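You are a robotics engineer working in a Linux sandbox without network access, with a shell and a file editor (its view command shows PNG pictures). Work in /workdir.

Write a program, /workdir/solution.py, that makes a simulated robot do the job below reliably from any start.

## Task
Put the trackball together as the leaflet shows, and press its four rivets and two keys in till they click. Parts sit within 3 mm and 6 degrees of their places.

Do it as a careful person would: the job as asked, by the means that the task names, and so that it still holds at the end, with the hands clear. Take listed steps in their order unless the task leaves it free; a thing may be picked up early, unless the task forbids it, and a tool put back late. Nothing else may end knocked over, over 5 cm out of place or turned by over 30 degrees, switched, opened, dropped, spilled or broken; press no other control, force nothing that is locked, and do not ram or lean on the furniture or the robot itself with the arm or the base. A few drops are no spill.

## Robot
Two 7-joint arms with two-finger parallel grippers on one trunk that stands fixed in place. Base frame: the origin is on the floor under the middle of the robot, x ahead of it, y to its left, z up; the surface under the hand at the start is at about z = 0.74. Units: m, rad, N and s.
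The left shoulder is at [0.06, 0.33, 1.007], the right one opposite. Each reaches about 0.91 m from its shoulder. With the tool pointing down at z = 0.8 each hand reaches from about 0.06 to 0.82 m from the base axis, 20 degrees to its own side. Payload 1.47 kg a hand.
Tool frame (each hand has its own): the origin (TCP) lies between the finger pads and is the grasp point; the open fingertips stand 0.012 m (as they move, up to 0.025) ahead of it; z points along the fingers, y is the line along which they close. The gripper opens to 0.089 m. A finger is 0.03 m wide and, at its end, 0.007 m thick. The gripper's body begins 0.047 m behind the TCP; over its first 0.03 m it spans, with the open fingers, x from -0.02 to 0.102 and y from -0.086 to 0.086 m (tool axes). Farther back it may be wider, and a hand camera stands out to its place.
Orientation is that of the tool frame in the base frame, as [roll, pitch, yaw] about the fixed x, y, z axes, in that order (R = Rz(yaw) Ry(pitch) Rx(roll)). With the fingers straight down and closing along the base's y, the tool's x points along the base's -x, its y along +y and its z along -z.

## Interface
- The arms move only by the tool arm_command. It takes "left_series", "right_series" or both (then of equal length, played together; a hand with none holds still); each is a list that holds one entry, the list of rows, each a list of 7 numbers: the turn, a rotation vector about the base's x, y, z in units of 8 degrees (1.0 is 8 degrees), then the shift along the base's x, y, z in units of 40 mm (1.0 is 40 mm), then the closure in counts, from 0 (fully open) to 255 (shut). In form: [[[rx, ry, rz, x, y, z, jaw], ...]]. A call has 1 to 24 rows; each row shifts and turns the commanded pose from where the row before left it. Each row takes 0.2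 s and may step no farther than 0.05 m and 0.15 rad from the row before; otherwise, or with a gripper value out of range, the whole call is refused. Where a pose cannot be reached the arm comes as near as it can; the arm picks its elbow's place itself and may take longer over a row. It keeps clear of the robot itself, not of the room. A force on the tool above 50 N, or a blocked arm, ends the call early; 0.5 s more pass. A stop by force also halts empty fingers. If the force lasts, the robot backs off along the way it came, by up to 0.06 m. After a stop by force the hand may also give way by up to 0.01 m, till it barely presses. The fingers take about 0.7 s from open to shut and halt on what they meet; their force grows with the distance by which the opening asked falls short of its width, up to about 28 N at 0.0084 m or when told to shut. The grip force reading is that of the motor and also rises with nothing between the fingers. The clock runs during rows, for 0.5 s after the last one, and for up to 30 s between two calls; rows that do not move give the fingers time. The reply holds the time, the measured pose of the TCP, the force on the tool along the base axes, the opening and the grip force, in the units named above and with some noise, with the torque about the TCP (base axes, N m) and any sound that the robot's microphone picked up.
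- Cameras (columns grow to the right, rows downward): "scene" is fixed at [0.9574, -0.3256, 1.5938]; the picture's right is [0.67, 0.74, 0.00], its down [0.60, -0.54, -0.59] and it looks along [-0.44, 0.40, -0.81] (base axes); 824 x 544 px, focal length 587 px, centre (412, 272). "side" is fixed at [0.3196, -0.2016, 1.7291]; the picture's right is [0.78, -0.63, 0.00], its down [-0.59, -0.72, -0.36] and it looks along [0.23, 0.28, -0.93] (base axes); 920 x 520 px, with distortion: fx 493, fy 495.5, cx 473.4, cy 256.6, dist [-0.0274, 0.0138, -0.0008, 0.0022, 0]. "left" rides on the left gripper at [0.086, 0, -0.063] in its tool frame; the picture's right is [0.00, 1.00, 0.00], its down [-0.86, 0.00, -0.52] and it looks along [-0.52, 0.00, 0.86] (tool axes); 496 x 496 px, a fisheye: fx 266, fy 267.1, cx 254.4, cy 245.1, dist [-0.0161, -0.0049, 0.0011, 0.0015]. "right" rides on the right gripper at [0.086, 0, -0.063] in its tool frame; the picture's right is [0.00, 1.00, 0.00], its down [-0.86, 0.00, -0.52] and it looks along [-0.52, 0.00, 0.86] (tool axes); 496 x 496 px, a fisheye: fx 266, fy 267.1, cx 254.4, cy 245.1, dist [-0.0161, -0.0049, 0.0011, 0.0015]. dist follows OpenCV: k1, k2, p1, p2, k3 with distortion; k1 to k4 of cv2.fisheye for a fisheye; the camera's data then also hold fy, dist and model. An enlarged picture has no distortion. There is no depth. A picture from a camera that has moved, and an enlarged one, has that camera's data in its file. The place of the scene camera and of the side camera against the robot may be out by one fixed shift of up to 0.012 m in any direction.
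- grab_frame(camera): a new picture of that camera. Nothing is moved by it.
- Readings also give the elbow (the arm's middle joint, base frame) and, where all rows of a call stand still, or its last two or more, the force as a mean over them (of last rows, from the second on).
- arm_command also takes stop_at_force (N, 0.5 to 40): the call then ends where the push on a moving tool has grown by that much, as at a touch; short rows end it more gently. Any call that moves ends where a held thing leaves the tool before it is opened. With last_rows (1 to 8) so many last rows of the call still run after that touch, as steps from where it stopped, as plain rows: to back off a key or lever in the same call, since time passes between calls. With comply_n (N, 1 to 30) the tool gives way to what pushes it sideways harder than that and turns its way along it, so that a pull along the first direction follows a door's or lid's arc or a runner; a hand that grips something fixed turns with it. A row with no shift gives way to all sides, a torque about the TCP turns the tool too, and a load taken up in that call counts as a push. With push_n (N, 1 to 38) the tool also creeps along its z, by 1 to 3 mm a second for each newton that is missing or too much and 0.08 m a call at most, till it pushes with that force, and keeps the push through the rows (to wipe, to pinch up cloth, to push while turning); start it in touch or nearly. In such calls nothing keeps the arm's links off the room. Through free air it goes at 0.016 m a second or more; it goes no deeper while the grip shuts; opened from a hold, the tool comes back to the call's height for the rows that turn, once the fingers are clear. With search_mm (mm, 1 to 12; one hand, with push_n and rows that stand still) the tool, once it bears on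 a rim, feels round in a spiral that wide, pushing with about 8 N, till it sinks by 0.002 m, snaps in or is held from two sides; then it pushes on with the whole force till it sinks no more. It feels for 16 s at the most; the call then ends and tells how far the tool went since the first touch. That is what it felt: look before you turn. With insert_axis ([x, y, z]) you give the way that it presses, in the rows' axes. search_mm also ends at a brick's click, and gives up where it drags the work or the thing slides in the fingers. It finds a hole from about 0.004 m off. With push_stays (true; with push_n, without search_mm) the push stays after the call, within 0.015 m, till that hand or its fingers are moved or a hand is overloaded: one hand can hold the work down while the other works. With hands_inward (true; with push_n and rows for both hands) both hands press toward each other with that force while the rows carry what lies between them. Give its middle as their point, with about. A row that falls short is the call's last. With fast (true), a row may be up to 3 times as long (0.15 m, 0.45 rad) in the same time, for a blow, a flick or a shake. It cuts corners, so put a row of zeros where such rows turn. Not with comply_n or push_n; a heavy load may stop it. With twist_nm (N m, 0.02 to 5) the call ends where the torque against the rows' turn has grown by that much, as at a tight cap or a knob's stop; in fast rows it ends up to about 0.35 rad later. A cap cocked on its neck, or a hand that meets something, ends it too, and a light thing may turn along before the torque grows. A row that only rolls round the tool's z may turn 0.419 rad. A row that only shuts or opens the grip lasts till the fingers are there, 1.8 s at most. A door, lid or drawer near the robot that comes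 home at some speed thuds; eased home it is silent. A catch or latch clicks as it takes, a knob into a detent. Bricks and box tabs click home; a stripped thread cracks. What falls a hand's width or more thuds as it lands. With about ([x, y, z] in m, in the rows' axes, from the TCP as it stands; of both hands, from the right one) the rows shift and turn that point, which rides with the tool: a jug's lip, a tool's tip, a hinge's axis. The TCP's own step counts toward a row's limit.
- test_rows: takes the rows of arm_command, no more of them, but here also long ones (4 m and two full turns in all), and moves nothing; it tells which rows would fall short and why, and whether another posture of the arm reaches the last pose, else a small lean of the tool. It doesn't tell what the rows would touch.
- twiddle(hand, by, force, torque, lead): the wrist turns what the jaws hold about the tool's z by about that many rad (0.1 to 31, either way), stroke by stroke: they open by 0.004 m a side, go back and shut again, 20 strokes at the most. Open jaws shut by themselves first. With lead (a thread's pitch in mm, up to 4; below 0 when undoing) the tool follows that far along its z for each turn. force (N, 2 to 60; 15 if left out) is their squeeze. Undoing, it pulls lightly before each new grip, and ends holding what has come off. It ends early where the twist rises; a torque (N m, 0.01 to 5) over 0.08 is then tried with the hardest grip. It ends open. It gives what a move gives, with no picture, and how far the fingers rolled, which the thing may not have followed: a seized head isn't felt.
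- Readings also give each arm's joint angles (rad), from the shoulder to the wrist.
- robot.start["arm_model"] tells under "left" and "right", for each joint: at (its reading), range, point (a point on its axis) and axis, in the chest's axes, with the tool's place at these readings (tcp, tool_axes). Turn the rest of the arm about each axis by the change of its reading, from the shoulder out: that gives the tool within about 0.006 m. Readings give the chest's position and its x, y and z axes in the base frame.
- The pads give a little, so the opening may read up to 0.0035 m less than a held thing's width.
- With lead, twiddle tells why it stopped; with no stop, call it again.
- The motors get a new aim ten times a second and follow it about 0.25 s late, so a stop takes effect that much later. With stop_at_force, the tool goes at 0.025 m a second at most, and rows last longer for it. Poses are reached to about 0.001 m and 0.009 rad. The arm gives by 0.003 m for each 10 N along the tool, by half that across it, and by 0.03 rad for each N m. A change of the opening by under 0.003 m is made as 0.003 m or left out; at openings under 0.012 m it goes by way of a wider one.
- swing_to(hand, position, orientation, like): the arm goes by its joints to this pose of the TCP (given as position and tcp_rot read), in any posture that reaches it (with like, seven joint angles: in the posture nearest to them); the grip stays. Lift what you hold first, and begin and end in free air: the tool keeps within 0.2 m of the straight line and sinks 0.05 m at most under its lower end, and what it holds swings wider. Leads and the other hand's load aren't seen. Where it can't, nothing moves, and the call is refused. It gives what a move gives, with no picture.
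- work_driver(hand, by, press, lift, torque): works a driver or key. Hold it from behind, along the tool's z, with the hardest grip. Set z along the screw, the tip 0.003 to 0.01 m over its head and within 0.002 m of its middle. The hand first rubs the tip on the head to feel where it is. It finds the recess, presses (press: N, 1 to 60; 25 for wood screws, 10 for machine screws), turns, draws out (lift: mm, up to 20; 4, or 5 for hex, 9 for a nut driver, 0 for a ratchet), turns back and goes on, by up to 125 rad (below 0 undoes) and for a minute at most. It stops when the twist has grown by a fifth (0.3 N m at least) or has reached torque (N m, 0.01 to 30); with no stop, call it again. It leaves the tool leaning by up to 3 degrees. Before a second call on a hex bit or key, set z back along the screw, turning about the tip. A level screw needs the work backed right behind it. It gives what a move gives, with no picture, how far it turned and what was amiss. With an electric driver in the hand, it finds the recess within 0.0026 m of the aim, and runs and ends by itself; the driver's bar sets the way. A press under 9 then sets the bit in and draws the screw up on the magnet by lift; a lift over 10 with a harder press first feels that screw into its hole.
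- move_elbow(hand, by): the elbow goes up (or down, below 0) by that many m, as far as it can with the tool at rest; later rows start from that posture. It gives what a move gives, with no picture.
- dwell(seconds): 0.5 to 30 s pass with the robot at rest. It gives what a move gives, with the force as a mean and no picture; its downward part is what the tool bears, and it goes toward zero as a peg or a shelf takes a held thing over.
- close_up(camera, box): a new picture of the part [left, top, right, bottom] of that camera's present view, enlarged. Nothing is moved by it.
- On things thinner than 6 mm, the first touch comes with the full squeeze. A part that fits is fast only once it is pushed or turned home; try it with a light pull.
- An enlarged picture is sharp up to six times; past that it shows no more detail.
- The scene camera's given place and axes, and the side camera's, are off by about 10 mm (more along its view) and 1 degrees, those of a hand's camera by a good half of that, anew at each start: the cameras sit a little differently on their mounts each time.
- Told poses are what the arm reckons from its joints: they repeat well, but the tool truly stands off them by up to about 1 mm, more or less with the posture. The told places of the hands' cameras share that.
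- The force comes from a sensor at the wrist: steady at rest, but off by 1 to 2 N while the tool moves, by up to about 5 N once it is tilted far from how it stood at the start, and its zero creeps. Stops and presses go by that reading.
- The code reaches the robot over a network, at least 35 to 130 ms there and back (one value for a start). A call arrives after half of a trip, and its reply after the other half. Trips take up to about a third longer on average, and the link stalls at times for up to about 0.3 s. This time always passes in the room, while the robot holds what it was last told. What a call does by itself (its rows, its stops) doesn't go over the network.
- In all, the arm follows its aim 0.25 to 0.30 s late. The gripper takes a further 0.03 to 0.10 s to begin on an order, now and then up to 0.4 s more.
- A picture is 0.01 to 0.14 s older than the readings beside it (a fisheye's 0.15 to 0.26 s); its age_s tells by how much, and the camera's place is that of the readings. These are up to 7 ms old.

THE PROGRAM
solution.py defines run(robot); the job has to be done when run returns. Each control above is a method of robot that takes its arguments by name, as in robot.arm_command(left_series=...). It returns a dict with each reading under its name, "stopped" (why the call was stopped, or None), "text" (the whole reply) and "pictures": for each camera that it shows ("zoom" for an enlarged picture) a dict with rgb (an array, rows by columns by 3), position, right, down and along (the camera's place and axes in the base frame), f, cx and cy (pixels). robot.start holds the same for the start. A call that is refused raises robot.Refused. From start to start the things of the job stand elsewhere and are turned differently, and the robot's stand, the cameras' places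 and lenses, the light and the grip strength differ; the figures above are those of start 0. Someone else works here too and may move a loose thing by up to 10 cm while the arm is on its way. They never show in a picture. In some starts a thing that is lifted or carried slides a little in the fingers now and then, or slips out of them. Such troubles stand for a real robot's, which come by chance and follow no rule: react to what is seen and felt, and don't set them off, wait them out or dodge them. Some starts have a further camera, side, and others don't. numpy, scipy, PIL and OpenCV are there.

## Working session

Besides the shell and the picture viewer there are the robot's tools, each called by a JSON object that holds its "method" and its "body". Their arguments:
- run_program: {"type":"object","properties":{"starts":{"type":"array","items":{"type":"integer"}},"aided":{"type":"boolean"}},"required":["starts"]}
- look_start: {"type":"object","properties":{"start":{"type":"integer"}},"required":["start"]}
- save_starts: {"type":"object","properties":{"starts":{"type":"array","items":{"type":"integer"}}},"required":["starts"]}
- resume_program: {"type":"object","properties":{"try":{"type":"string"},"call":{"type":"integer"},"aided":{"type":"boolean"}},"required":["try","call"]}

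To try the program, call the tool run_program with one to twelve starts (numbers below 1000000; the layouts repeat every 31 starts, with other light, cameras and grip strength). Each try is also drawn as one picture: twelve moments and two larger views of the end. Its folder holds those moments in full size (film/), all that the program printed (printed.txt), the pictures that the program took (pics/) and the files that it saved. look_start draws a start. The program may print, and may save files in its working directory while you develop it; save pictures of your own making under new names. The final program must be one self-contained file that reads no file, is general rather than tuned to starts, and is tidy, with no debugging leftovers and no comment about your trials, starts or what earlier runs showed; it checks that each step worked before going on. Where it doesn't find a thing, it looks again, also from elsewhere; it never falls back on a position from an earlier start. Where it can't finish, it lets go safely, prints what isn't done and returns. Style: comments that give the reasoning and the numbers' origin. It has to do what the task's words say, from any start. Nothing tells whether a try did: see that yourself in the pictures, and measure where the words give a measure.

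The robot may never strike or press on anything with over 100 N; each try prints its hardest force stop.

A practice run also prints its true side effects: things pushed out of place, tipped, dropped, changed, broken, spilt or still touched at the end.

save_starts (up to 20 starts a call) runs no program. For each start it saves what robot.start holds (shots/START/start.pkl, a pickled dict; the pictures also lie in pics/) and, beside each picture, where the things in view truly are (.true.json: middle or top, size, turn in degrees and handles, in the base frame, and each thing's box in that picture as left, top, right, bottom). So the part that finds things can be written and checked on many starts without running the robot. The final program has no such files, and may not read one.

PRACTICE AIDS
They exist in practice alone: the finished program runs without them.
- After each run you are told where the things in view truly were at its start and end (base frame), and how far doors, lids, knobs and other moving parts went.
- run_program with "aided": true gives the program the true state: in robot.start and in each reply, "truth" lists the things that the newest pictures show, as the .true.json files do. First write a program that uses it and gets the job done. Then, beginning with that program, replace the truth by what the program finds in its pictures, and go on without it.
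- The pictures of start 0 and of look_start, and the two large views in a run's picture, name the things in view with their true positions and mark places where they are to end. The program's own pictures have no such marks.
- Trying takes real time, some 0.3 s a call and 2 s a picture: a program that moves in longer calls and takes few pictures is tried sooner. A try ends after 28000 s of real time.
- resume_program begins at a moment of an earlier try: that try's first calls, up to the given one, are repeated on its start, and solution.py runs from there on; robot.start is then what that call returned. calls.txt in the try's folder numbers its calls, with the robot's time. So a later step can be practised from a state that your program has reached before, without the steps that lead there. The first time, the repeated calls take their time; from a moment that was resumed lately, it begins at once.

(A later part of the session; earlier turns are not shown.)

```bash
cd /workdir && cat src/k_cell.py src/m_work.py
```

```text
# ----------------------------------------------------------------------------------------------
# The cell: both hands, what is known to lie where, and the ways to get about and look.
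# ----------------------------------------------------------------------------------------------

TABLE_MIDDLE, TABLE_HALF = np.array([-15.0, 0, 5]), (260, 500)      # where loose parts may lie


class Cell:
    def __init__(self, robot):
        readings = dict(robot.start)
        self.hands = [Hand(robot, side, readings) for side in ("left", "right")]
        self.things, self.parked = [], []
        self.searches = 0                         # each new search looks from somewhat elsewhere

    def parts(self, name):
        return [thing for thing in self.things if thing.kind is KINDS[name]]

    def loose(self):
        return [thing for thing in self.things if thing.kind and thing.seat is None]

    def others(self, part):
        return [thing for thing in self.things if thing is not part]

    def clear_way(self, hand, start, end):
        """Whether the hand, with what it holds, stays 20 mm off everything as the joints go from start to end."""
        tools = hand.base @ hand.arm.forward(np.linspace(start, end, 25))[0]
        balls = np.vstack([body_balls(np.array([hand.gap]))[0], [(0, 0, 10, 25 + hand.gap / 2)]])
        if hand.load:
            balls = np.vstack([balls, np.pad(apply(inv(hand.grip), hand.load.solid.hull), ((0, 0), (0, 1)))])
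        return (distance_to(self.others(hand.load), apply(tools, balls[:, :3]), 100) - balls[:, 3]).min() > 20

    def fly(self, hand, T, posture):
        """Straight up to cruising height, then by the joints to T, with the other hand out of the way."""
        for other in self.hands:
            if other is not hand:
                self.park(other)
        self.parked = [other for other in self.hands if other is not hand]
        self.travel(hand, T, posture)

    def travel(self, hand, T, posture):
        if self.things and raised(hand.tool)[2, 3] > hand.tool[2, 3] + 5:
            hand.move(raised(hand.tool))
        if self.clear_way(hand, hand.joints, posture):
            with contextlib.suppress(Refusal):
                return hand.swing(posture, T)
        # The way leads over postures with the arm drawn in and the tool high above the table.
        for end in (hand.joints, posture):
            hand.swing(np.r_[end[0] + end[2] / 2, -0.1, 0, 1.8, 0, 1.4, end[6]])
        hand.swing(posture, T)

    def park(self, hand):
        if hand not in self.parked:
            T = hand.base @ shift(300, 430 * hand.sign, 1050) @ turn(Z, 180 + 60 * hand.sign) @ turn(X, 180)
            self.travel(hand, T, hand.postures(T)[0])
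            self.parked.append(hand)

    def view_from(self, hand, eye, aim, heading, points, tile):
        """A view of the points with the camera at the eye, or as near to it as the arm reaches."""
        toward = unit(apply(hand.base, hand.arm.shoulder) - eye) * (1, 1, 0)
        for back, aside in itertools.product(range(0, 400, 25), (0, 25)):
            T = viewpoint(eye + back * toward, aim, heading + aside)
            postures = hand.postures(T) if hand.spare_reach(T) > 15 else []
            if len(postures):
                self.fly(hand, T, postures[0])
                hand.settle(0.8)
                return hand.look(points, tile)
        raise Trouble(f"the {hand.side} camera cannot be brought to look there")

    def find_housing(self):
        """Sets up the kit's frame. Until then that is the base's, in which the board's top is at 750."""
        hand = self.hands[0]
        turns = np.array([shift(z=750) @ turn(Z, a) for a in range(0, 360, 4)])
        for x, y in ((640, 0), (640, 200), (640, -200), (480, 0)):
            view = self.view_from(hand, np.array([x - 170, y / 2 + 80, 1140]), (x, y, 750), 215, square((x, y, 750), 200), 0.95)
            T = search(HOUSING, turns, [view], np.array([x, y, 768.0]), 170, 1.5, tinted=False)[0][0]
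            T = fit(HOUSING, T, [view], (6, 4, 3, 2, 1.5))
            if support(HOUSING, T, view, 1.0)[0] > 0.55:
                for hand in self.hands:
                    hand.base = inv(pose(T[:3, 3]) @ turn(Z, np.degrees(np.arctan2(T[1, 0], T[0, 0]))))
                self.things = [Thing(solid, np.eye(4)) for solid in (HOUSING, BOARD, FIXTURES)]
                return
        raise Trouble("the housing was not found")

    def variation(self):
        """By how many mm a panorama's viewpoints, or degrees those round a place, are moved aside this time."""
        return (0, 45, -45, 22, -22)[self.searches % 5]

    def panorama(self, hand):
        """Views of the hand's half of the table, the housing included, from four sides."""
        side, views = np.array([1, hand.sign, 1]), []
        area = side * [(x, y, 0) for x in (-235, 225) for y in (-90, 440)]
        for eye, aim, heading in (((-240, 170, 360), (-60, 170, 0), 155), ((-70, 380, 350), (-20, 150, 0), 80),
                                  ((60, 190, 390), (-20, 160, 0), 5), ((-60, -30, 350), (-20, 110, 0), -40)):
            eye = side * eye + self.variation() * unit(np.cross(side * aim - side * eye, Z))
            views.append(self.view_from(hand, eye, side * aim, hand.sign * heading, area, 0.75))
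        return views

    def calibrate(self, hand, views):
        """Finds how the hand's camera truly sits and where this arm has the housing, from the housing's
        look in the views, and corrects the views."""
        seen = []
        for view in views:
            turns = np.array([turn(Z, a) for a in (-2, 0, 2)])
            T = search(HOUSING, turns, [view], 18 * Z, 30, 1.0, tinted=False)[0][0]
            T = fit(HOUSING, T, [view], (5, 4, 3, 2, 1.5, 1, 0.7, 0.7))
            if support(HOUSING, T, view, 0.5)[0] > 0.5:
                seen.append((view.told, inv(view.T) @ T))
        if len(seen) < 3:
            raise Trouble(f"the {hand.side} camera could not be calibrated")

        def misfit(x):
            # A view places the housing to 0.3 mm and 0.002 rad; the board is level; the mount is off by some 6 mm.
            base, mount = nudge(hand.base, x[:6]), nudge(np.eye(4), x[6:])
            gaps = [gap_between(np.eye(4), base @ told @ mount @ housing) for told, housing in seen]
            return np.r_[np.ravel(gaps / np.repeat([0.3, 0.002], 3)), x[3:5] / 0.002, x[6:] / np.repeat([6, 0.012], 3)]

        x = least_squares(misfit, np.zeros(12), x_scale="jac").x
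        before, hand.base, hand.mount = hand.base, nudge(hand.base, x[:6]), nudge(np.eye(4), x[6:])
        for view in views:
            view.T = hand.base @ view.told @ hand.mount
            view.screens = [(solid, hand.base @ inv(before) @ T) for solid, T in view.screens]

    def survey(self):
        """Calibrates both hands and finds everything on the table."""
        if not self.things:
            self.find_housing()
        views = []
        for hand in self.hands:
            own = self.panorama(hand)
            self.calibrate(hand, own)
            hand.gain = np.median([balance(view) for view in own], 0)
            views += own
        self.things += find_tray(views) + find_leaflet(views)
        self.take_stock(views, TABLE_MIDDLE, TABLE_HALF)

    def take_stock(self, views, centre, half):
        """Forgets the loose parts within `half` of the centre that the views do not clearly show where
        they were, and looks there for all that are missing."""
        for part in self.loose():
            screens = screens_of(self.others(part))
            showing = [view for view in views if view.shows(square(part.middle, 8), screens).all()]
            if showing and (np.abs(part.middle - centre)[:2] < half).all():
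                if match(part.solid, part.T, showing, screens) < max(0.8 * part.quality, SURE):
                    self.things.remove(part)
        for kind in KINDS.values():
            if len(self.parts(kind.name)) < kind.count:
                self.things += find(kind, kind.count - len(self.parts(kind.name)), views, self.things, centre, half)

    def views_round(self, hand, place, half, headings):
        """Views of all within `half` mm of the place, from about 25 degrees off the vertical."""
        return [self.view_from(hand, place + half * turn(Z, heading)[:3, :3] @ (1, 0, 2.2), place, heading, square(place, half), 2)
                for heading in hand.sign * np.array(headings)]

    def look_round(self, place):
        """Takes stock within 130 mm of the place, which is farther than anyone else moves a part, and of
        the whole table if a part is still missing or doubtful."""
        place = np.clip(place, TABLE_MIDDLE - (*TABLE_HALF, 0), TABLE_MIDDLE + (*TABLE_HALF, 0))
        hand = min(self.hands, key=lambda hand: norm(apply(hand.base, hand.arm.shoulder) - place))
        self.take_stock(self.views_round(hand, place, 130, self.variation() + np.array([120, 35, -50, -140])), place, (130, 130))
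        if sum(thing.quality > SURE for thing in self.things if thing.kind) < len(STEPS):
            self.take_stock([view for hand in self.hands for view in self.panorama(hand)], TABLE_MIDDLE, TABLE_HALF)
        self.searches += 1


# ----------------------------------------------------------------------------------------------
# The work: taking a part, laying it down another way, putting it in and pressing it home.
# ----------------------------------------------------------------------------------------------

HOVER = 38.0                                      # over its seat, every part clears all that is in the housing
GUARD_N, TOUCH_N = 6.0, 4.0                       # well above the 1 to 2 N by which a moving tool's reading errs
FINE = (2.5, 2, 1.5, 1, 0.7, 0.5)                 # how far (mm) a close fit looks for edges, round by round
PUSH_FITS = ("rivet", "key")


class Assembly(Cell):
    def lower(self, hand, T):
        """Down to T: quickly while the fingertips are over the tallest thing, the ball, then feeling its way."""
        over = raised(T, 115 if hand.load else 80)
        if T[2, 3] < over[2, 3] < hand.tool[2, 3] and hand.move(over)["stopped"]:
            raise Trouble("the hand was stopped on its way down")
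        if hand.move(T, speed=25, stop_at_force=GUARD_N)["stopped"] and norm(hand.tool[:3, 3] - T[:3, 3]) > 2:
            raise Trouble("the hand met something on its way down")

    def take(self, part, hold):
        """Looks at the part from close by, and picks it up if it still lies there."""
        hand, back = hold.hand, hold.tool @ shift(z=-BACK_OFF)
        self.fly(hand, raised(back), hold.posture)
        hand.set_opening(hold.width + PLAY)
        self.lower(hand, back)
        hand.settle()
        view, screens = hand.look(apply(part.T, part.solid.hull), 1.0), screens_of(self.others(part))
        T = fit(part.solid, part.T, [view], FINE[:5], screens, (part.T, firmness(0.5, 1.5)))
        off = norm(apply(T, part.solid.hull) - apply(part.T, part.solid.hull), axis=1).max()
        if off > 3.5 or match(part.solid, T, [view], screens) < max(0.7 * part.quality, PLAUSIBLE):
            self.things.remove(part)
            raise Trouble(f"the {part.kind.name} is not where it was")
        aim = T @ inv(part.T) @ hold.tool
        self.lower(hand, aim)
        hand.set_opening(0)
        hand.load, hand.grip, hand.width = part, hold.grip @ inv(aim) @ hand.tool, hold.width
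        self.check_load(hand)
        hand.move(shift(z=20) @ hand.tool, speed=50)
        hand.move(raised(hand.tool))
        self.check_load(hand)

    def check_load(self, hand, roughly=False):
        """The opening may read 3.5 mm under the width of what is held."""
        if hand.gap < 1.2 or not (roughly or hand.width - 4 < hand.gap < hand.width + 3):
            raise Trouble(f"the {hand.load.kind.name} is not rightly in the fingers")

    def measure_grip(self, hand, view):
        """Finds the part between the pads. These square it up, but it may have slid or swivelled on them."""
        solid, tool, expected = hand.load.solid, hand.tool, hand.held
        axes, pivot = np.kron(np.eye(2), tool[:3, :3]), tool @ shift(z=tip_of(hand.gap) - 4)
        aside = unit(np.cross(tool[:3, 1], expected[:3, 3] - view.eye))
        results = []
        for slide, swivel in itertools.product((0, -3, 3, -6, 6, -9, 9), (0, -12, 12)):
            T = pose(slide * aside) @ pivot @ turn(Y, swivel) @ inv(pivot) @ expected
            T = fit(solid, T, [view], FINE, (), (T, axes @ firmness(0.7 + abs(slide) / 3, (0.5, 5, 0.5)) @ axes.T))
            results.append((match(solid, T, [view], ()) - 0.004 * abs(slide) - 0.002 * abs(swivel), T))
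        quality, T = max(results, key=lambda result: result[0])
        if quality < PLAUSIBLE:
            raise Trouble(f"the {hand.load.kind.name} cannot be made out in the fingers")
        hand.grip = inv(T) @ tool

    def register(self, view, screens=()):
        """The shift that brings the housing, or its cover once that is on, to where this view shows it.
        It cancels what the arm and its camera are off by in this posture."""
        base = next((cover for cover in self.parts("cover") if cover.seat is not None), self.things[0])
        screens = solids(thing for thing in self.others(base) if thing.kind and thing is not self.load()) + list(screens)
        prior = firmness(0.7, 0.05) if base.solid is HOUSING else firmness((1.5, 1.5, 0.5), (0.1, 0.1, 0.5))
        return fit(base.solid, base.T, [view], FINE, screens, (base.T, prior)) @ inv(base.T)

    def load(self):
        return self.hands[0].load or self.hands[1].load

    def let_go(self, hand, away):
        """Opens the jaws just enough, and draws back by the step `away`."""
        hand.set_opening(max(hand.width, hand.gap) + PLAY)
        hand.load = None
        hand.move(pose(away) @ hand.tool, speed=40)

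    def lay_down(self, hold):
        """Lets the part go once it, or a finger, touches down."""
        hand, part = hold.hand, hold.hand.load
        self.fly(hand, raised(hold.tool), hold.posture)
        self.check_load(hand, roughly=True)
        self.lower(hand, shift(z=20) @ hold.tool)
        hand.move(shift(z=-0.7) @ hold.tool, speed=15, stop_at_force=TOUCH_N)
        self.check_load(hand, roughly=True)
        self.let_go(hand, -30 * hand.tool[:3, 2])
        part.T = hold.pose

    def put_in(self, hold, seat):
        """Sets the held part into its seat. It is let go only once it is down; else it is lifted and aimed anew."""
        hand, part, over_seat = hold.hand, hold.hand.load, False
        for _ in range(4):
            if not over_seat:
                self.fly(hand, raised(hold.tool), hold.posture)
            self.lower(hand, shift(z=HOVER + seat[2, 3] - hold.pose[2, 3]) @ hold.tool)
            self.check_load(hand)
            hand.settle()
            view = hand.look(np.vstack([apply(hand.held, part.solid.hull), square(seat[:3, 3], 30)]), 1.0)
            self.measure_grip(hand, view)
            tool = hold.pose @ hand.grip
            over_seat = hold.room.clearance(tool[None], np.array([hand.width + PLAY]))[0] > 0 and hand.spare_reach(tool) > 3
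            if over_seat and self.feel_in(hand, self.register(view, [(part.solid, hand.held)]) @ tool):
                self.let_go(hand, 20 * Z)
                part.T = seat
                return
            if not over_seat:
                grips = Grips([(hand.grip, hand.width, 0)])
                holds = choose(grips, seat_site([hand], hold.room, grips, part.kind, seat))
                if not holds:
                    break
                hold = holds[0]
        raise Trouble(f"the {part.kind.name} would not go in as it was held")

    def feel_in(self, hand, target):
        """Lowers the tool to the target, and tells whether it got there. If not, it rises again."""
        over = shift(z=hand.tool[2, 3] - target[2, 3] - 4) @ target
        hand.move(over, speed=25, stop_at_force=GUARD_N)
        hand.move(target, speed=15, stop_at_force=TOUCH_N)
        self.check_load(hand)
        if 1.5 < hand.tool[2, 3] - target[2, 3] < 15:
            # It bears on the rim of its seat, whose play is no more than the arm's steps of half a millimetre.
            hand.play([[0] * 6 + [hand.closure]] * 2, push_n=8, search_mm=3, insert_axis=(-hand.base[2, :3]).tolist())
            self.check_load(hand)
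        down = hand.tool[2, 3] - target[2, 3] < 1.5
        if not down:
            hand.move(shift(z=over[2, 3] - hand.tool[2, 3]) @ hand.tool, speed=40)
        return down

    def press(self, part, force):
        """Presses a rivet or key straight down with the shut fingertips, and returns what was heard."""
        top = pose(apply(part.T, part.solid.hull[:, 2].max() * Z))
        # A leaning tool presses with the edge of its tips.
        grips = Grips([(turn(Y, 180 + pitch) @ shift(15 * np.sign(pitch), 0, -tip_of(0.0)), 0.0, abs(pitch) / 10)
                       for pitch in range(-50, 51, 10)])
        holds = choose(grips, Site(self.hands, Room(self.others(part), top[:3, 3]), grips, top @ np.array(SPINS), False))
        if not holds:
            raise Trouble(f"the {part.kind.name} cannot be reached to press it")
        hand, tool = holds[0].hand, holds[0].tool
        self.fly(hand, raised(tool), holds[0].posture)
        hand.set_opening(0)
        self.lower(hand, shift(z=6) @ tool)
        hand.sounds.clear()
        # The arm gives by 0.3 mm for each newton, so the stroke is aimed that far, and 6 mm more, below the top.
        hand.move(shift(z=-6 - 0.3 * force) @ tool, speed=8, stop_at_force=force)
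        hand.move(shift(z=25) @ hand.tool, speed=40)
        return list(hand.sounds)
```

```bash
cd /workdir && cat src/n_job.py src/p_run.py; cat dev.py; cat mk.py build.py full.py lib.py
```

```text
# ----------------------------------------------------------------------------------------------
# The job: the leaflet's steps in their order, each checked, and tried again if it did not work.
# ----------------------------------------------------------------------------------------------

TRIES = 12                                        # moves toward one step, before the job is given up
PRESSES_N = (22, 30, 38)                          # push fits take 6 to 30 N; the gentlest press comes first
# All rivets go in before the first is pressed, so that the cover can still shift to line up its holes.
TASKS = [(verb, step) for name in dict(STEPS) for verb in ("put in", "press")[:1 + (name in PUSH_FITS)]
         for step in range(len(STEPS)) if STEPS[step][0] == name]


def off_seat(part, seat):
    """How far the part is from its seat: sideways and upward (mm), and in degrees."""
    step = part.T[:3, 3] - seat[:3, 3]
    if len(part.kind.twins) <= 2:
        return norm(step[:2]), step[2], min(np.degrees(norm(gap_between(part.T @ twin, seat)[3:])) for twin in part.kind.twins)
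    axis = 2 if part.solid is RIVET else 0
    return norm(step[:2]), step[2], angle((part.T @ part.kind.twins)[:, :3, axis], seat[:3, axis]).min()


def sits(part, seat):
    """Whether the part is in its seat by well under the 3 mm and 6 degrees that are allowed. A rivet or
    key that is yet to be pressed stands proud, and may lean in its hole."""
    aside, up, turned = off_seat(part, seat)
    if part.kind.name in PUSH_FITS:
        return aside < 2.5 and -2 < up < 5 and turned < 10
    return aside < 2.2 and abs(up) < 1.8 and (turned < 4.5 or part.solid is BALL)


def on_housing(thing):
    return np.abs(thing.middle[:2]).max() < 75


class Job(Assembly):
    def __init__(self, robot):
        super().__init__(robot)
        self.placed, self.pressed = {}, set()     # the parts that sit, by their steps; the steps pressed home
        self.heard = {}                           # by steps, the sounds since the part was put in
        self.last_pick, self.failed_grips = None, []
        self.focus = np.zeros(3)                  # where the work is, and so where to look if it goes wrong

    def left_to_do(self):
        return [(verb, step) for verb, step in TASKS if step not in (self.pressed if verb == "press" else self.placed)]

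    def seat(self, step):
        """Rivets and keys go into the cover as it lies, within its play on the posts."""
        name, seat = STEPS[step]
        if name not in PUSH_FITS:
            return seat
        cover = self.parts("cover")[0].T
        return shift(*cover[:2, 3]) @ turn(Z, np.degrees(np.arctan2(cover[1, 0], cover[0, 0]))) @ seat

    def grips_for(self, name):
        """The kind's grips, those like one that has failed made dearer."""
        grips = copy.copy(grips_of(name))
        for failed in [T for kind, T in self.failed_grips if kind == name]:
            grips.cost = grips.cost + 1.5 * np.exp(-norm((grips.T - failed)[:, :3] * (1, 1, 1, 0.1), axis=(1, 2)))
        return grips

    def source(self, part, grips, slant=0):
        return lying_site(self.hands, Room(self.others(part), part.middle), grips, part, slant)

    def pick(self, part, hold):
        self.last_pick, self.focus = (part, hold), part.middle
        self.take(part, hold)

    def shift_part(self, part, holds):
        self.pick(part, holds[0])
        self.lay_down(holds[1])

    def place(self, step):
        """One move toward the step: it puts a part in, or lays it down better, or clears another away."""
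        name, seat = STEPS[step][0], self.seat(step)
        loose = [part for part in self.parts(name) if part.seat is None]
        for part in loose:
            if sits(part, seat):
                part.seat, self.placed[step] = seat, part
                return
        if self.clear_away(sorted((thing for thing in self.loose() if on_housing(thing) and thing not in loose),
                                  key=lambda thing: -thing.middle[2])):
            return
        if not loose:
            raise Trouble(f"no {name} is to be seen")
        grips, plans = self.grips_for(name), []
        for part in loose:
            if not plans or norm(part.middle[:2]) < 130 or norm(plans[-1][0].middle[:2]) < 130:
                goal = seat_site(self.hands, Room(self.others(part), seat[:3, 3]), grips, part.kind, seat)
            source = self.source(part, grips)
            plans.append((part, source, goal, choose(grips, source, goal)))
        direct = [(part, holds) for part, _, _, holds in plans if holds]
        if not direct:
            return self.rearrange(plans, grips)
        # A part that lies in the housing or on the cover is in the way of the others.
        part, (here, there) = min(direct, key=lambda plan: plan[1][0].cost + plan[1][1].cost - 20 * on_housing(plan[0]))
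        self.pick(part, here)
        there.hand.sounds.clear()
        self.put_in(there, seat)
        part.seat, self.placed[step] = seat, part
        self.heard[step] = list(there.hand.sounds)
        self.audit(there.hand)

    def rearrange(self, plans, grips):
        for slant, (part, source, goal, _) in itertools.product((0, 1, -1), plans):
            source = self.source(part, grips, slant) if slant else source
            holds = choose(grips, source) and plan_rest(self.hands, grips, part, self.others(part), source, goal)
            if holds:
                return self.shift_part(part, holds)
        stuck = plans[0][0]
        apart = {thing: norm(thing.middle - stuck.middle) - thing.kind.size for thing in self.loose() if thing is not stuck}
        if not self.clear_away(sorted((thing for thing in apart if apart[thing] < 90), key=apart.get)):
            self.focus = stuck.middle
            self.things.remove(stuck)
            raise Trouble(f"the {stuck.kind.name} cannot be gripped where it seems to lie")

    def clear_away(self, parts):
        """Lays the first of the parts that can be gripped down elsewhere, and tells whether there was one."""
        for part in parts:
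            grips = self.grips_for(part.kind.name)
            holds = plan_rest(self.hands, grips, part, self.others(part), self.source(part, grips), None)
            if holds:
                self.shift_part(part, holds)
                return True
        return False

    def audit(self, hand):
        """Looks at the housing from three sides, and checks that all that has been put in, as far as it
        shows, sits in its place. What does not counts as loose again, and so does the ball over it."""
        self.focus = np.zeros(3)
        views = self.views_round(hand, 30 * Z, 95, (135, 35, -75))
        cover = [part for part in self.placed.values() if part.solid is COVER]
        for part in cover:
            part.T = fit(COVER, part.T, views, (5, 4, 3) + FINE[:4], screens_of(self.others(part)))
        for view in views:
            view.T = inv(self.register(view)) @ view.T
        wrong = []
        for step, part in list(self.placed.items()):
            if cover and part.kind.name not in PUSH_FITS + ("cover",):
                continue
            seat, screens = self.seat(step), screens_of(self.others(part))
            part.T = fit(part.solid, part.T, views, (3,) + FINE[:5], screens, (part.T, firmness(2, 4)))
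            part.quality = match(part.solid, part.T, views, screens)
            if part.quality < PLAUSIBLE or not sits(part, seat):
                wrong.append(step)
        if wrong:
            names = ", ".join(STEPS[step][0] for step in wrong)
            for step in [step for step in self.placed if step in wrong or step > min(wrong) and STEPS[step][0] == "ball"]:
                self.placed.pop(step).seat = None
                self.pressed.discard(step)
            raise Trouble(f"not in its place: {names}")

    def press_home(self, step, tried):
        part = self.placed[step]
        if tried:
            self.audit(self.hands[tried % 2])
        self.heard[step] = self.heard.get(step, []) + self.press(part, PRESSES_N[min(tried, len(PRESSES_N) - 1)])
        if not any(word in sound for sound in self.heard[step] for word in ("snap", "click")):
            raise Trouble(f"the {part.kind.name} did not click")
        self.pressed.add(step)

    def free_hands(self):
        """Puts what a hand still holds back where it was taken from, or failing that straight down."""
        for hand in [hand for hand in self.hands if hand.load]:
            self.things.remove(hand.load)
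            hold = self.last_pick[1]
            with contextlib.suppress(Trouble):
                if hand.gap > 1.2 and norm(hand.tool[:3, 3] - hold.tool[:3, 3]) > 5:
                    self.lay_down(hold)
            self.focus = apply(hand.tool, 20 * Z)
            if hand.load:
                if hand.gap > 1.2:
                    hand.move(raised(hand.tool, TABLE_Z), speed=25, stop_at_force=TOUCH_N)
                self.let_go(hand, 20 * Z)

    def recover(self):
        if self.last_pick:
            self.failed_grips.append((self.last_pick[0].kind.name, self.last_pick[1].grip))
        self.free_hands()
        self.look_round(self.focus)

    def assemble(self):
        tries, amiss = dict.fromkeys(TASKS, 0), False
        while self.left_to_do() and tries[self.left_to_do()[0]] < TRIES:
            verb, step = task = self.left_to_do()[0]
            tries[task] += 1
            try:
                if amiss:
                    self.recover()
                amiss, self.last_pick = False, None
                if verb == "press":
                    self.press_home(step, tries[task] - 1)
                else:
                    self.place(step)
                if not self.left_to_do():
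                    self.audit(self.hands[0])
            except Trouble as trouble:
                print(f"Step {step + 1}, {verb} the {STEPS[step][0]}: {trouble}.")
                amiss = True


def run(robot):
    job = Job(robot)
    while job.searches < 3:
        try:
            job.survey()
        except Trouble as trouble:
            print(f"Looking over the table: {trouble}.")
            job.searches += 1
        else:
            job.assemble()
            break
    with contextlib.suppress(Trouble):
        job.free_hands()
    for hand in job.hands:
        with contextlib.suppress(Trouble):
            job.park(hand)
    left = [f"{verb} the {STEPS[step][0]} (step {step + 1})" for verb, step in job.left_to_do()]
    print(f"Not done: {'; '.join(left)}." if left else "The trackball is together, and its rivets and keys have clicked.")
# development helpers, appended to the sources
import pickle,time
np.set_printoptions(precision=2,suppress=True,linewidth=170)
def pack(v): return dict(rgb=v.rgb,T=v.T,told=v.told,f=v.f,cx=v.middle[0]+.5,cy=v.middle[1]+.5,gain=v.gain,screens=[(2*abs(s.prisms[0].T[1,3])-7,T) for s,T in v.screens[:1]])
def unpack(d):
    v=View(d,d['T'],d['gain'],[(finger_solid(round(g*2)/2),T) for g,T in d['screens']]); v.told=d['told']; return v
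def overlay(v,items,size=None,crop=None):
    im=(255*(v.rgb/255.)**.75).astype('u1'); k=1; o=np.zeros(2)
    if crop is not None:
        u=v.project(crop[0]); r=crop[1]*v.f/norm(crop[0]-v.eye); k=size/(2*r); o=u-r
        im=cv2.warpAffine(im,np.array([[k,0,-o[0]*k],[0,k,-o[1]*k]]),(size,size),flags=cv2.INTER_CUBIC)
    elif size: k=size/im.shape[1]; o=np.full(2,-.5+.5/k); im=cv2.resize(im,None,fx=k,fy=k,interpolation=cv2.INTER_AREA)
    for j,(s,T) in enumerate(items):
        P=apply(T,s.outline(apply(inv(T),v.eye))[0])
        for u in (v.project(P)-o)*k:
            if abs(u).max()<5000: cv2.circle(im,tuple(np.round(u*16).astype(int)),11,[(255,0,255),(0,255,255),(255,60,0)][j%3],-1,cv2.LINE_AA,4)
    return im
def sheet(ims,out,cols):
    ims=list(ims)
    while len(ims)%cols: ims.append(ims[0]*0)
    cv2.imwrite(out,np.vstack([np.hstack(ims[i:i+cols]) for i in range(0,len(ims),cols)])[...,::-1])
def resumed(robot,run):
    D=pickle.load(open(f'/workdir/runs/{run}/log.pkl','rb')); now=dict(robot.start)
    class Rb:
        start=D['start']
        def __getattr__(s,k): return getattr(robot,k)
    c=Job(Rb()); c.hands[0].readings.update({k:v for k,v in now.items() if k!='pictures'})
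    for h,(b,m) in zip(c.hands,D['cal']): h.base,h.mount=b,m
    c.views=[unpack(d) for d in D['views']]
    for v in c.views: balance(v)
    c.things=[Thing(solid,np.eye(4)) for solid in (HOUSING,BOARD,FIXTURES)]+find_tray(c.views)+find_leaflet(c.views)
    c.hands[0].gain,c.hands[1].gain=c.views[0].gain,c.views[-1].gain
    return c

IMS=[]
def jpack(v):
    d=pack(v); d['rgb']=cv2.imencode('.jpg',v.rgb,[1,97,cv2.IMWRITE_JPEG_SAMPLING_FACTOR,cv2.IMWRITE_JPEG_SAMPLING_FACTOR_444])[1]; return d
def junpack(d):
    d=dict(d); d['rgb']=cv2.imdecode(d['rgb'],1); return unpack(d)
def state_of(c):
    return dict(things=[(t.kind.name if t.kind else SOLIDS.index(t.solid),t.T,t.quality,t.seat) for t in c.things],done={k:c.things.index(t) for k,t in c.placed.items()},
        hands=[(h.base,h.mount,h.gain,h.closure,h in c.parked) for h in c.hands],failed=list(c.failed_grips),pressed=set(c.pressed),heard=dict(c.heard),
        loads=[(c.things.index(h.load) if h.load in c.things else None,h.grip,h.width) for h in c.hands],readings=dict(c.hands[0].readings,arm_model=None,pictures=None,text=None))
def record(tag,c,**d):
    with open('rec.pkl','ab') as f: pickle.dump(dict(tag=tag,call=CALLS[0],state=state_of(c),**d),f)
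def trace():
    """wraps the sources with prints, pictures and records"""
    import resource
    play,look=Hand.play,Hand.look
    def r1(a): return np.round(a,1).tolist()
    def play2(h,rows,**o):
        r=play(h,rows,**o)
        if r['stopped'] or 'search_mm' in o:
            st=(r['stopped'] or '').split('): ')[-1]; st='FORCE' if 'changed by as much' in st else st[:70]
            print(f"    [{CALLS[0]}]",'search' if 'search_mm' in o else o.get('stop_at_force',''),st,'tip',r1(apply(h.tool,tip_of(h.gap)*Z)),'gap',round(h.gap,1))
        return r
    Hand.play=play2
    def wrap(name,after,before=None):
        f=getattr(Job,name)
        def g(c,*a,**k):
            pre=before(c,*a) if before else None
            try: r=f(c,*a,**k)
            except Trouble as e: r=e
            after(c,r,pre,*a)
            if isinstance(r,Trouble): raise r
            return r
        setattr(Job,name,g)
    def shot(v,items):
        im=overlay(v,items,300); im=cv2.copyMakeBorder(im[:300],0,max(300-len(im),0),0,0,0); n=N[0]; N[0]+=1
        cv2.putText(im,str(n),(3,18),0,.6,(0,255,0),2)
        if n%20==0: IMS.clear()
        IMS.append(im); sheet(IMS,f'steps{n//20}.jpg',5); return n
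    N=[0]; LAST=[]
    def look2(h,*a):
        h.last=look(h,*a); LAST.append(h.last); del LAST[:-4]; return h.last
    Hand.look=look2
    def grip_after(c,r,pre,h,v):
        record('grip',c,view=jpack(v),side=h.side,pre=pre)
        print('  held',r1(gap_between(inv(pre),inv(h.grip))*[1,1,1,57,57,57]),round(match(h.load.solid,h.held,[v],()),2),'pic',shot(v,[(h.load.solid,h.held)]))
    wrap('measure_grip',grip_after,lambda c,h,v:h.grip.copy())
    def took(c,r,pre,part,hold):
        h=hold.hand; T=fit(part.solid,part.T,[h.last],FINE[:5],screens_of(c.others(part)),(part.T,firmness(0.5,1.5)))
        record('take',c,view=jpack(h.last),side=h.side,part=(part.kind.name,part.T),tool=hold.tool)
        print('  took',part.kind.name,r1(part.middle),h.side,round(hold.width,1),'gap',round(h.gap,1),'lean',round(angle(hold.tool[:3,2],-Z)),'cost',round(hold.cost,1),'match',round(match(part.solid,T,[h.last],screens_of(c.others(part))),2),'of',round(part.quality,2),'off',r1(T[:3,3]-part.T[:3,3]),'pic',shot(h.last,[(part.solid,T)]),r or '')
    wrap('take',took)
    def audited(c,r,pre,h):
        record('audit',c,views=[jpack(v) for v in LAST[-3:]],pre=pre[1]); cov=8 in pre[0]
        print('  audit',' '.join(f"{k}:{p.quality:.2f}/{o[0]:.1f},{o[1]:.1f},{o[2]:.0f}" for k,p in pre[0].items() if not(cov and k<8) for o in [off_seat(p,c.seat(k))]),'pic',shot(LAST[-2],[(p.solid,p.T) for k,p in pre[0].items() if not(cov and k<8)]))
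    wrap('audit',audited,lambda c,h:(dict(c.placed),state_of(c)))
    def announce(c,step,*a):
        print('==',step,STEPS[step][0],*a,'t',round(c.hands[0].readings['time_s']),'call',CALLS[0],'cpu',round(time.process_time()),'MB',resource.getrusage(0).ru_maxrss//1024,flush=True); record('step',c,step=step)
    wrap('place',lambda *a:0,announce); wrap('press_home',lambda *a:0,announce)
    call0=Hand.call
    def call(h,*a,**k):
        try: r=call0(h,*a,**k)
        except Refusal as e: print('    REFUSED',str(e)[:200]); raise
        finally: CALLS[0]+=1
        if r.get('heard'): print(f'    [{CALLS[0]}] HEARD',r['heard'],'tip',r1(apply(h.tool,tip_of(h.gap)*Z)))
        return r
    Hand.call=call
    wrap('feel_in',lambda c,r,pre,h,target: print('  feel',r,'off',r1((h.tool-target)[:3,3]),'part at',r1(h.held[:3,3]),'lean',round(angle(target[:3,2],-Z))))
    wrap('lay_down',lambda c,r,pre,hold: print('  laid down',r1(hold.pose[:3,3]),'lean',round(angle(hold.tool[:3,2],-Z)),r or ''))
    def stocked(c,r,pre,views,centre,half):
        print('  stock',len(views),'gone',[t.kind.name for t in pre[0] if t not in c.things],'new',' '.join(f"{t.kind.name[:3]}{t.middle.round().astype(int).tolist()}{t.quality:.2f}/{angle(t.T[:3,2],Z):.0f}".replace(' ','') for t in c.things if t not in pre[0]),flush=True)
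        record('stock',c,views=[jpack(v) for v in views],pre=pre[1],centre=centre,half=half)
    wrap('take_stock',stocked,lambda c,*a:(list(c.things),state_of(c)))
CALLS=[0]
SOLIDS=[HOUSING,BOARD,FIXTURES,TRAY,LEAFLET]
def load_state(c,S):
    c.things=[]
    for k,T,q,seat in S['things']:
        t=Thing(KINDS[k].solid,T,KINDS[k],q) if k in KINDS else Thing(SOLIDS[k],T); t.seat=seat; c.things.append(t)
    c.placed={k:c.things[i] for k,i in S['done'].items()}; c.failed_grips=S['failed']; c.pressed=S['pressed']; c.heard=S['heard']
    for h,(b,m,g,cl,p),(i,grip,w) in zip(c.hands,S['hands'],S['loads']): h.base,h.mount,h.gain,h.closure,h.load,h.grip,h.width=b,m,g,cl,(None if i is None else c.things[i]),grip,w
    c.parked=[h for h,x in zip(c.hands,S['hands']) if x[4]]
def records(run):
    with open(f'/workdir/runs/{run}/rec.pkl','rb') as f:
        while True:
            try: yield pickle.load(f)
            except EOFError: return
# python3 mk.py extra.py  -> solution.py = sources + dev helpers + extra
import sys,build
open('/workdir/solution.py','w').write(build.source()+'\n'+open('/workdir/dev.py').read()+'\n'+open(sys.argv[1]).read())
import glob,sys
def source(skip=()): return ''.join(open(f).read() for f in sorted(glob.glob('/workdir/src/*.py')) if not any(k in f for k in skip))
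if __name__=='__main__': open('/workdir/solution.py','w').write(source())
trace()
import build,pickle,sys,time
exec(build.source()+open('/workdir/dev.py').read())
class FakeRobot:
    class Refused(Exception): pass
    def __init__(s,n): s.start=pickle.load(open(f'/workdir/shots/{n}/start.pkl','rb'))
def job_at(S,n=1):
    c=Job(FakeRobot(n)); load_state(c,S); c.hands[0].readings.update({k:v for k,v in S['readings'].items() if v is not None}); return c
exec(open('/workdir/data.py').read())
def job_of(s,views=False):
    D=pickle.load(open(RUNS[s],'rb'))
    class Rb: start=D['start']; Refused=FakeRobot.Refused
    c=Job(Rb())
    for h,(b,m) in zip(c.hands,D['cal']): h.base,h.mount=b,m
    c.things=[Thing(x,np.eye(4)) for x in (HOUSING,BOARD,FIXTURES)]+[Thing(x,T) for x,T in zip((TRAY,LEAFLET),pickle.load(open(f'/workdir/v/furn{s}.pkl','rb')))]
    c.things+=[Thing(KINDS[k].solid,KINDS[k].squared(T),KINDS[k],.7) for k,T in pickle.load(open(f'/workdir/v/found{s}.pkl','rb'))]
    if views:
        c.views=[unpack(d) for d in D['views']]
        for v in c.views: balance(v)
    return c
```

```bash
cd /workdir && ls runs | tail -8; ls runs/026* | head -30; cat bad.py pick.py show.sh
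```

```text
026_start37
026_start38
026_start39
026_start40
026_start41
026_start42
027_start32
028_start33
runs/026_start31:
calls.txt
film
film.png
pics
printed.txt
rec.pkl
solution.py
steps0.jpg
steps1.jpg
steps2.jpg

runs/026_start32:
calls.txt
film
film.png
pics
printed.txt
rec.pkl
solution.py
steps0.jpg
steps1.jpg
steps2.jpg

runs/026_start33:
calls.txt
film
film.png
pics
printed.txt
import sys,re
# python3 bad.py RUN START... : the blocks of a log that ended in trouble
run=sys.argv[1]; skip=[a[1:] for a in sys.argv[2:] if a[0]=='-']
import os
for s in [a for a in sys.argv[2:] if a[0]!='-']:
    d=f'runs/{run}_start{s}/'; txt=open(d+('log.txt' if os.path.exists(d+'log.txt') else 'printed.txt')).read()
    print('#',s)
    for b in txt.split('== ')[1:]:
        m=re.search(r'^Step .*',b,re.M)
        if m and not any(k in m.group(0) for k in skip):
            b=re.sub(r' cpu \d+ MB \d+','',b); b=re.sub(r'.*REFUSED.*\n','',b); b=b.replace('; the commanded pose is now the measured o','').replace('it sank and bears again, or is held from two sides; the commanded pose','SANK').replace(', ',',')
            print('==',re.sub(r' +',' ',b).strip()[:1500])
import sys,cv2,numpy as np
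# python3 pick.py out cols RUN:START:n,n,... : step pictures side by side
ims=[]
for a in sys.argv[3:]:
    run,s,ns=a.split(':')
    for n in map(int,ns.split(',')):
        im=cv2.imread(f'runs/{run}_start{s}/steps{n//20}.jpg'); k=n%20
        im=im[k//5*300:k//5*300+300,k%5*300:k%5*300+300].copy(); cv2.putText(im,s,(260,18),0,.6,(0,255,255),2); ims.append(im)
c=int(sys.argv[2])
while len(ims)%c: ims.append(ims[0]*0)
cv2.imwrite(sys.argv[1],np.vstack([np.hstack(ims[i:i+c]) for i in range(0,len(ims),c)]))
#!/bin/bash
# compact view of a run's prints
grep -v "^  frame" runs/$1/printed.txt | sed "s/the force on the tool changed by as much as w/FORCE/; s/(left hand): //; s/(right hand): //; s/'insert_axis': \[[^]]*\]//; s/'stop_at_force'/F/; s/  */ /g; s/\(\.[0-9][0-9]\)[0-9]*/\1/g" | cut -c1-${2:-170}
```

```bash
cd /workdir && grep -n -B6 -A4 "outside" runs/026_start33/printed.txt | cut -c1-260 | head -70; echo ......; grep -n -B6 -A4 "outside" runs/026_start41/printed.txt | cut -c1-260 | head -70; ls runs/026_start33/film runs/026_start33/pics | head -30
```

```text
46-== 8 cover t 522 call 327 cpu 86 MB 482
47-  took cover [47.0, -203.0, 16.6] right 54.9 gap 54.2 lean 10 cost 3.3 match 0.82 of 0.86 off [0.5, 0.1, 0.7] pic 24 
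48-  held [-0.4, 0.3, 0.8, -0.2, -0.0, -0.0] 0.87 pic 25
49-  feel True off [0.4, 0.8, -0.9] part at [0.6, 0.4, 38.9] lean 10
50-  audit 8:0.89/0.5,0.3,0 pic 26
51-== 9 rivet t 576 call 363 cpu 90 MB 482
52:  took rivet [-103.9, -356.2, -4.3] right 14.0 gap 59.5 lean 61 cost 5.2 match 0.0 of 0.84 off [0.0, 0.0, 0.0] pic 27 the right arm was stopped: stopped (right hand): the arm was blocked (forearm on something outside); the commanded pose is now the measured
53:Step 10, put in the rivet: the right arm was stopped: stopped (right hand): the arm was blocked (forearm on something outside); the commanded pose is now the measured one.
54-  stock 4 gone ['rivet', 'rivet'] new riv[-33,-345,-4]0.80/71 riv[-141,-284,7]0.79/89
55-== 9 rivet t 604 call 376 cpu 99 MB 482
56-  took rivet [-33.4, -345.2, -4.4] right 14.0 gap 13.6 lean 51 cost 5.0 match 0.95 of 0.8 off [-0.0, -0.6, -0.3] pic 28 
57-  held [-0.3, 0.4, -0.4, -0.1, -0.1, 0.0] 0.88 pic 29
......
121-  stock 4 gone [] new riv[-87,-356,-3]0.75/88
122-== 10 rivet t 1088 call 687 cpu 128 MB 461
123-  took rivet [-86.7, -356.1, -3.0] right 14.0 gap 18.9 lean 58 cost 8.7 match 0.76 of 0.75 off [-0.2, -0.4, -0.1] pic 42 the right arm was stopped: stopped (right hand): the arm was blocked; the commanded pose is now the measured one
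124-Step 11, put in the rivet: the right arm was stopped: stopped (right hand): the arm was blocked; the commanded pose is now the measured one.
125-  stock 4 gone [] new 
126-== 10 rivet t 1113 call 701 cpu 133 MB 461
127:  took rivet [-86.7, -356.1, -3.0] right 14.0 gap 18.9 lean 58 cost 9.4 match 0.8 of 0.75 off [-0.4, -0.5, -0.0] pic 43 the right arm was stopped: stopped (right hand): the arm was blocked (hand on something outside); the commanded pose is now the measured
128:Step 11, put in the rivet: the right arm was stopped: stopped (right hand): the arm was blocked (hand on something outside); the commanded pose is now the measured one.
129-  stock 4 gone [] new 
130-== 10 rivet t 1141 call 715 cpu 137 MB 461
131-    [718]  the arm was blocked; the commanded pose is now the measured one tip [-108.8, -387.0, 150.7] gap 18.9
132-  took rivet [-86.7, -356.1, -3.0] right 14.0 gap 18.9 lean 58 cost 10.0 match 0.8 of 0.75 off [-0.4, 0.1, -0.2] pic 44 the hand was stopped on its way down
133-Step 11, put in the rivet: the hand was stopped on its way down.
134-  stock 4 gone [] new 
135-== 10 rivet t 1171 call 732 cpu 142 MB 512
136:  took rivet [-86.7, -356.1, -3.0] right 14.0 gap 18.9 lean 58 cost 10.8 match 0.72 of 0.75 off [-0.1, -0.3, -0.2] pic 45 the right arm was stopped: stopped (right hand): the arm was blocked (hand on something outside); the commanded pose is now the measur
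137:Step 11, put in the rivet: the right arm was stopped: stopped (right hand): the arm was blocked (hand on something outside); the commanded pose is now the measured one.
138-  stock 4 gone [] new 
139-== 10 rivet t 1202 call 747 cpu 147 MB 592
140-    [750]  the arm was blocked; the commanded pose is now the measured one tip [-109.1, -387.5, 149.9] gap 18.9
141-  took rivet [-86.7, -356.1, -3.0] right 14.0 gap 18.9 lean 58 cost 11.4 match 0.78 of 0.75 off [-0.4, -0.2, -0.1] pic 46 the hand was stopped on its way down
runs/026_start33/film:
00_0s.png
01_36s.png
02_111s.png
03_160s.png
04_223s.png
05_322s.png
06_407s.png
07_557s.png
08_765s.png
09_943s.png
10_1109s.png
11_1233s.png

runs/026_start33/pics:
000_left.json
000_left.png
000_right.json
000_right.png
000_scene.json
000_scene.png
000_side.json
000_side.png
005_zoom.json
005_zoom.png
006_zoom.json
006_zoom.png
007_zoom.json
007_zoom.png
008_zoom.json
```

View /workdir/runs/026_start41/film.png

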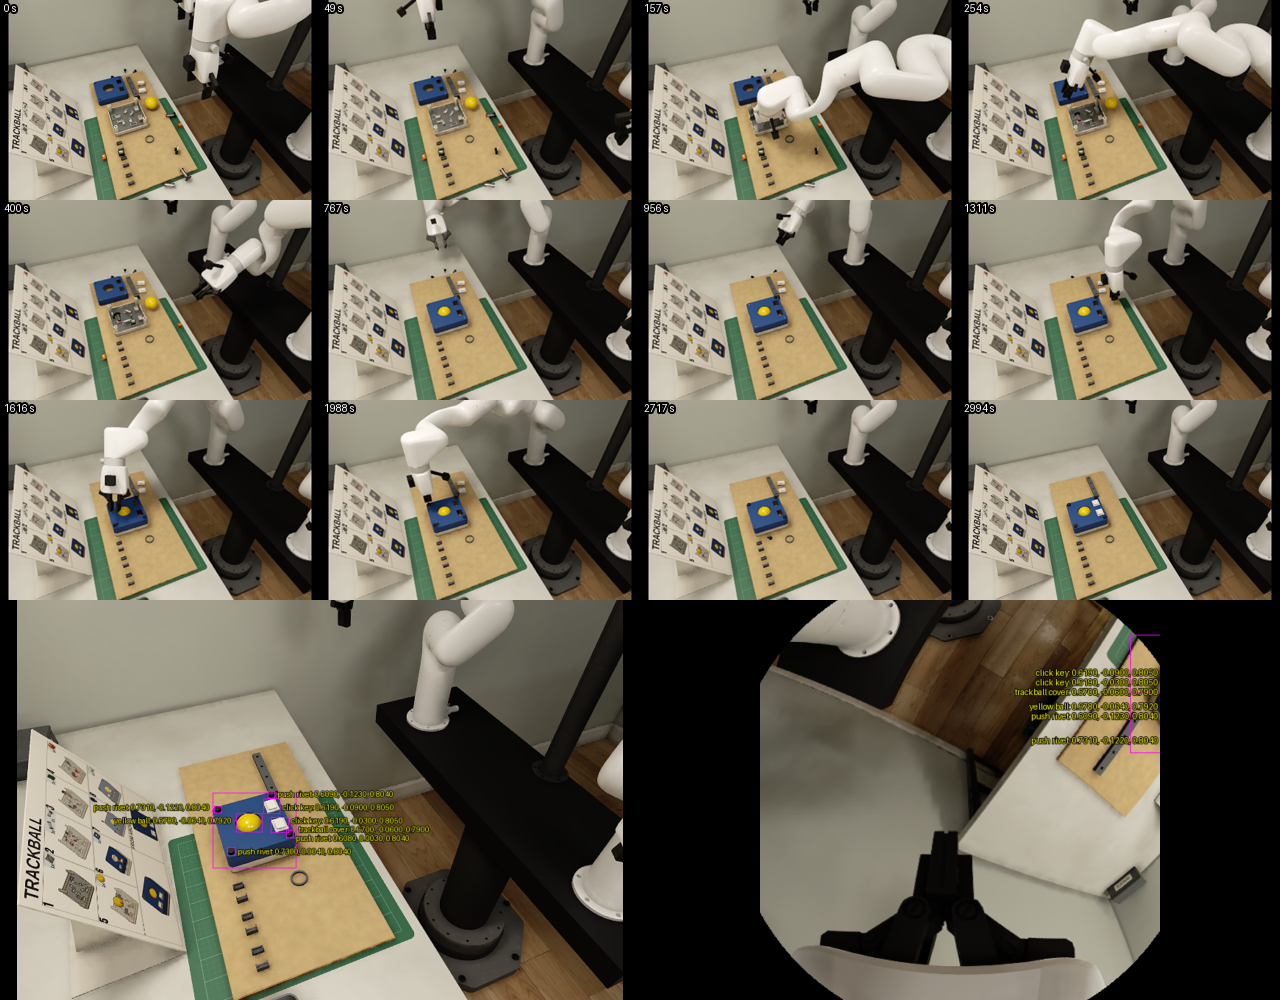

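```bash
cd /workdir && cat > t25.py <<'E'
import cv2,numpy as np,sys
ims=[]
for s in map(int,sys.argv[1:]):
    import glob
    f=glob.glob(f'shots/{s}/pics/*scene.png')[0]
    im=cv2.resize(cv2.imread(f),(400,264),interpolation=cv2.INTER_AREA); cv2.putText(im,str(s),(4,20),0,.7,(0,0,255),2); ims.append(im)
while len(ims)%4: ims.append(ims[0]*0)
cv2.imwrite('v/m.jpg',np.vstack([np.hstack(ims[i:i+4]) for i in range(0,len(ims),4)]))
E
python3 t25.py $(seq 0 15); grep -n "blocked" runs/026_start33/calls.txt runs/026_start41/calls.txt | cut -c1-200| head; sed -n 366,372p runs/026_start33/calls.txt | cut -c1-420; sed -n 686,722p runs/026_start41/calls.txt | cut -c1-330
```

```text
366 592.9 s dwell
367 593.0 s close_up
368 595.4 s swing_to
369 596.8 s dwell
370 596.8 s close_up
371 599.1 s swing_to
372 600.5 s dwell
686 1109.5 s close_up
687 1112.1 s swing_to
688 1113.4 s dwell
689 1113.5 s close_up
690 1121.0 s swing_to
691 1124.5 s swing_to
692 1128.0 s swing_to
693 1129.3 s dwell
694 1129.4 s close_up
695 1131.9 s swing_to
696 1133.3 s dwell
697 1133.3 s close_up
698 1135.5 s swing_to
699 1136.9 s dwell
700 1136.9 s close_up
701 1139.3 s swing_to
702 1140.6 s dwell
703 1140.7 s close_up
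704 1147.3 s swing_to
705 1148.1 s arm_command
706 1149.0 s arm_command
707 1151.7 s swing_to
708 1154.3 s swing_to
709 1155.6 s dwell
710 1155.7 s close_up
711 1157.9 s swing_to
712 1159.2 s dwell
713 1159.3 s close_up
714 1161.6 s swing_to
715 1162.9 s dwell
716 1163.0 s close_up
717 1166.3 s swing_to
718 1169.5 s swing_to
719 1170.8 s dwell
720 1170.9 s close_up
721 1179.2 s swing_to
722 1182.7 s swing_to
```

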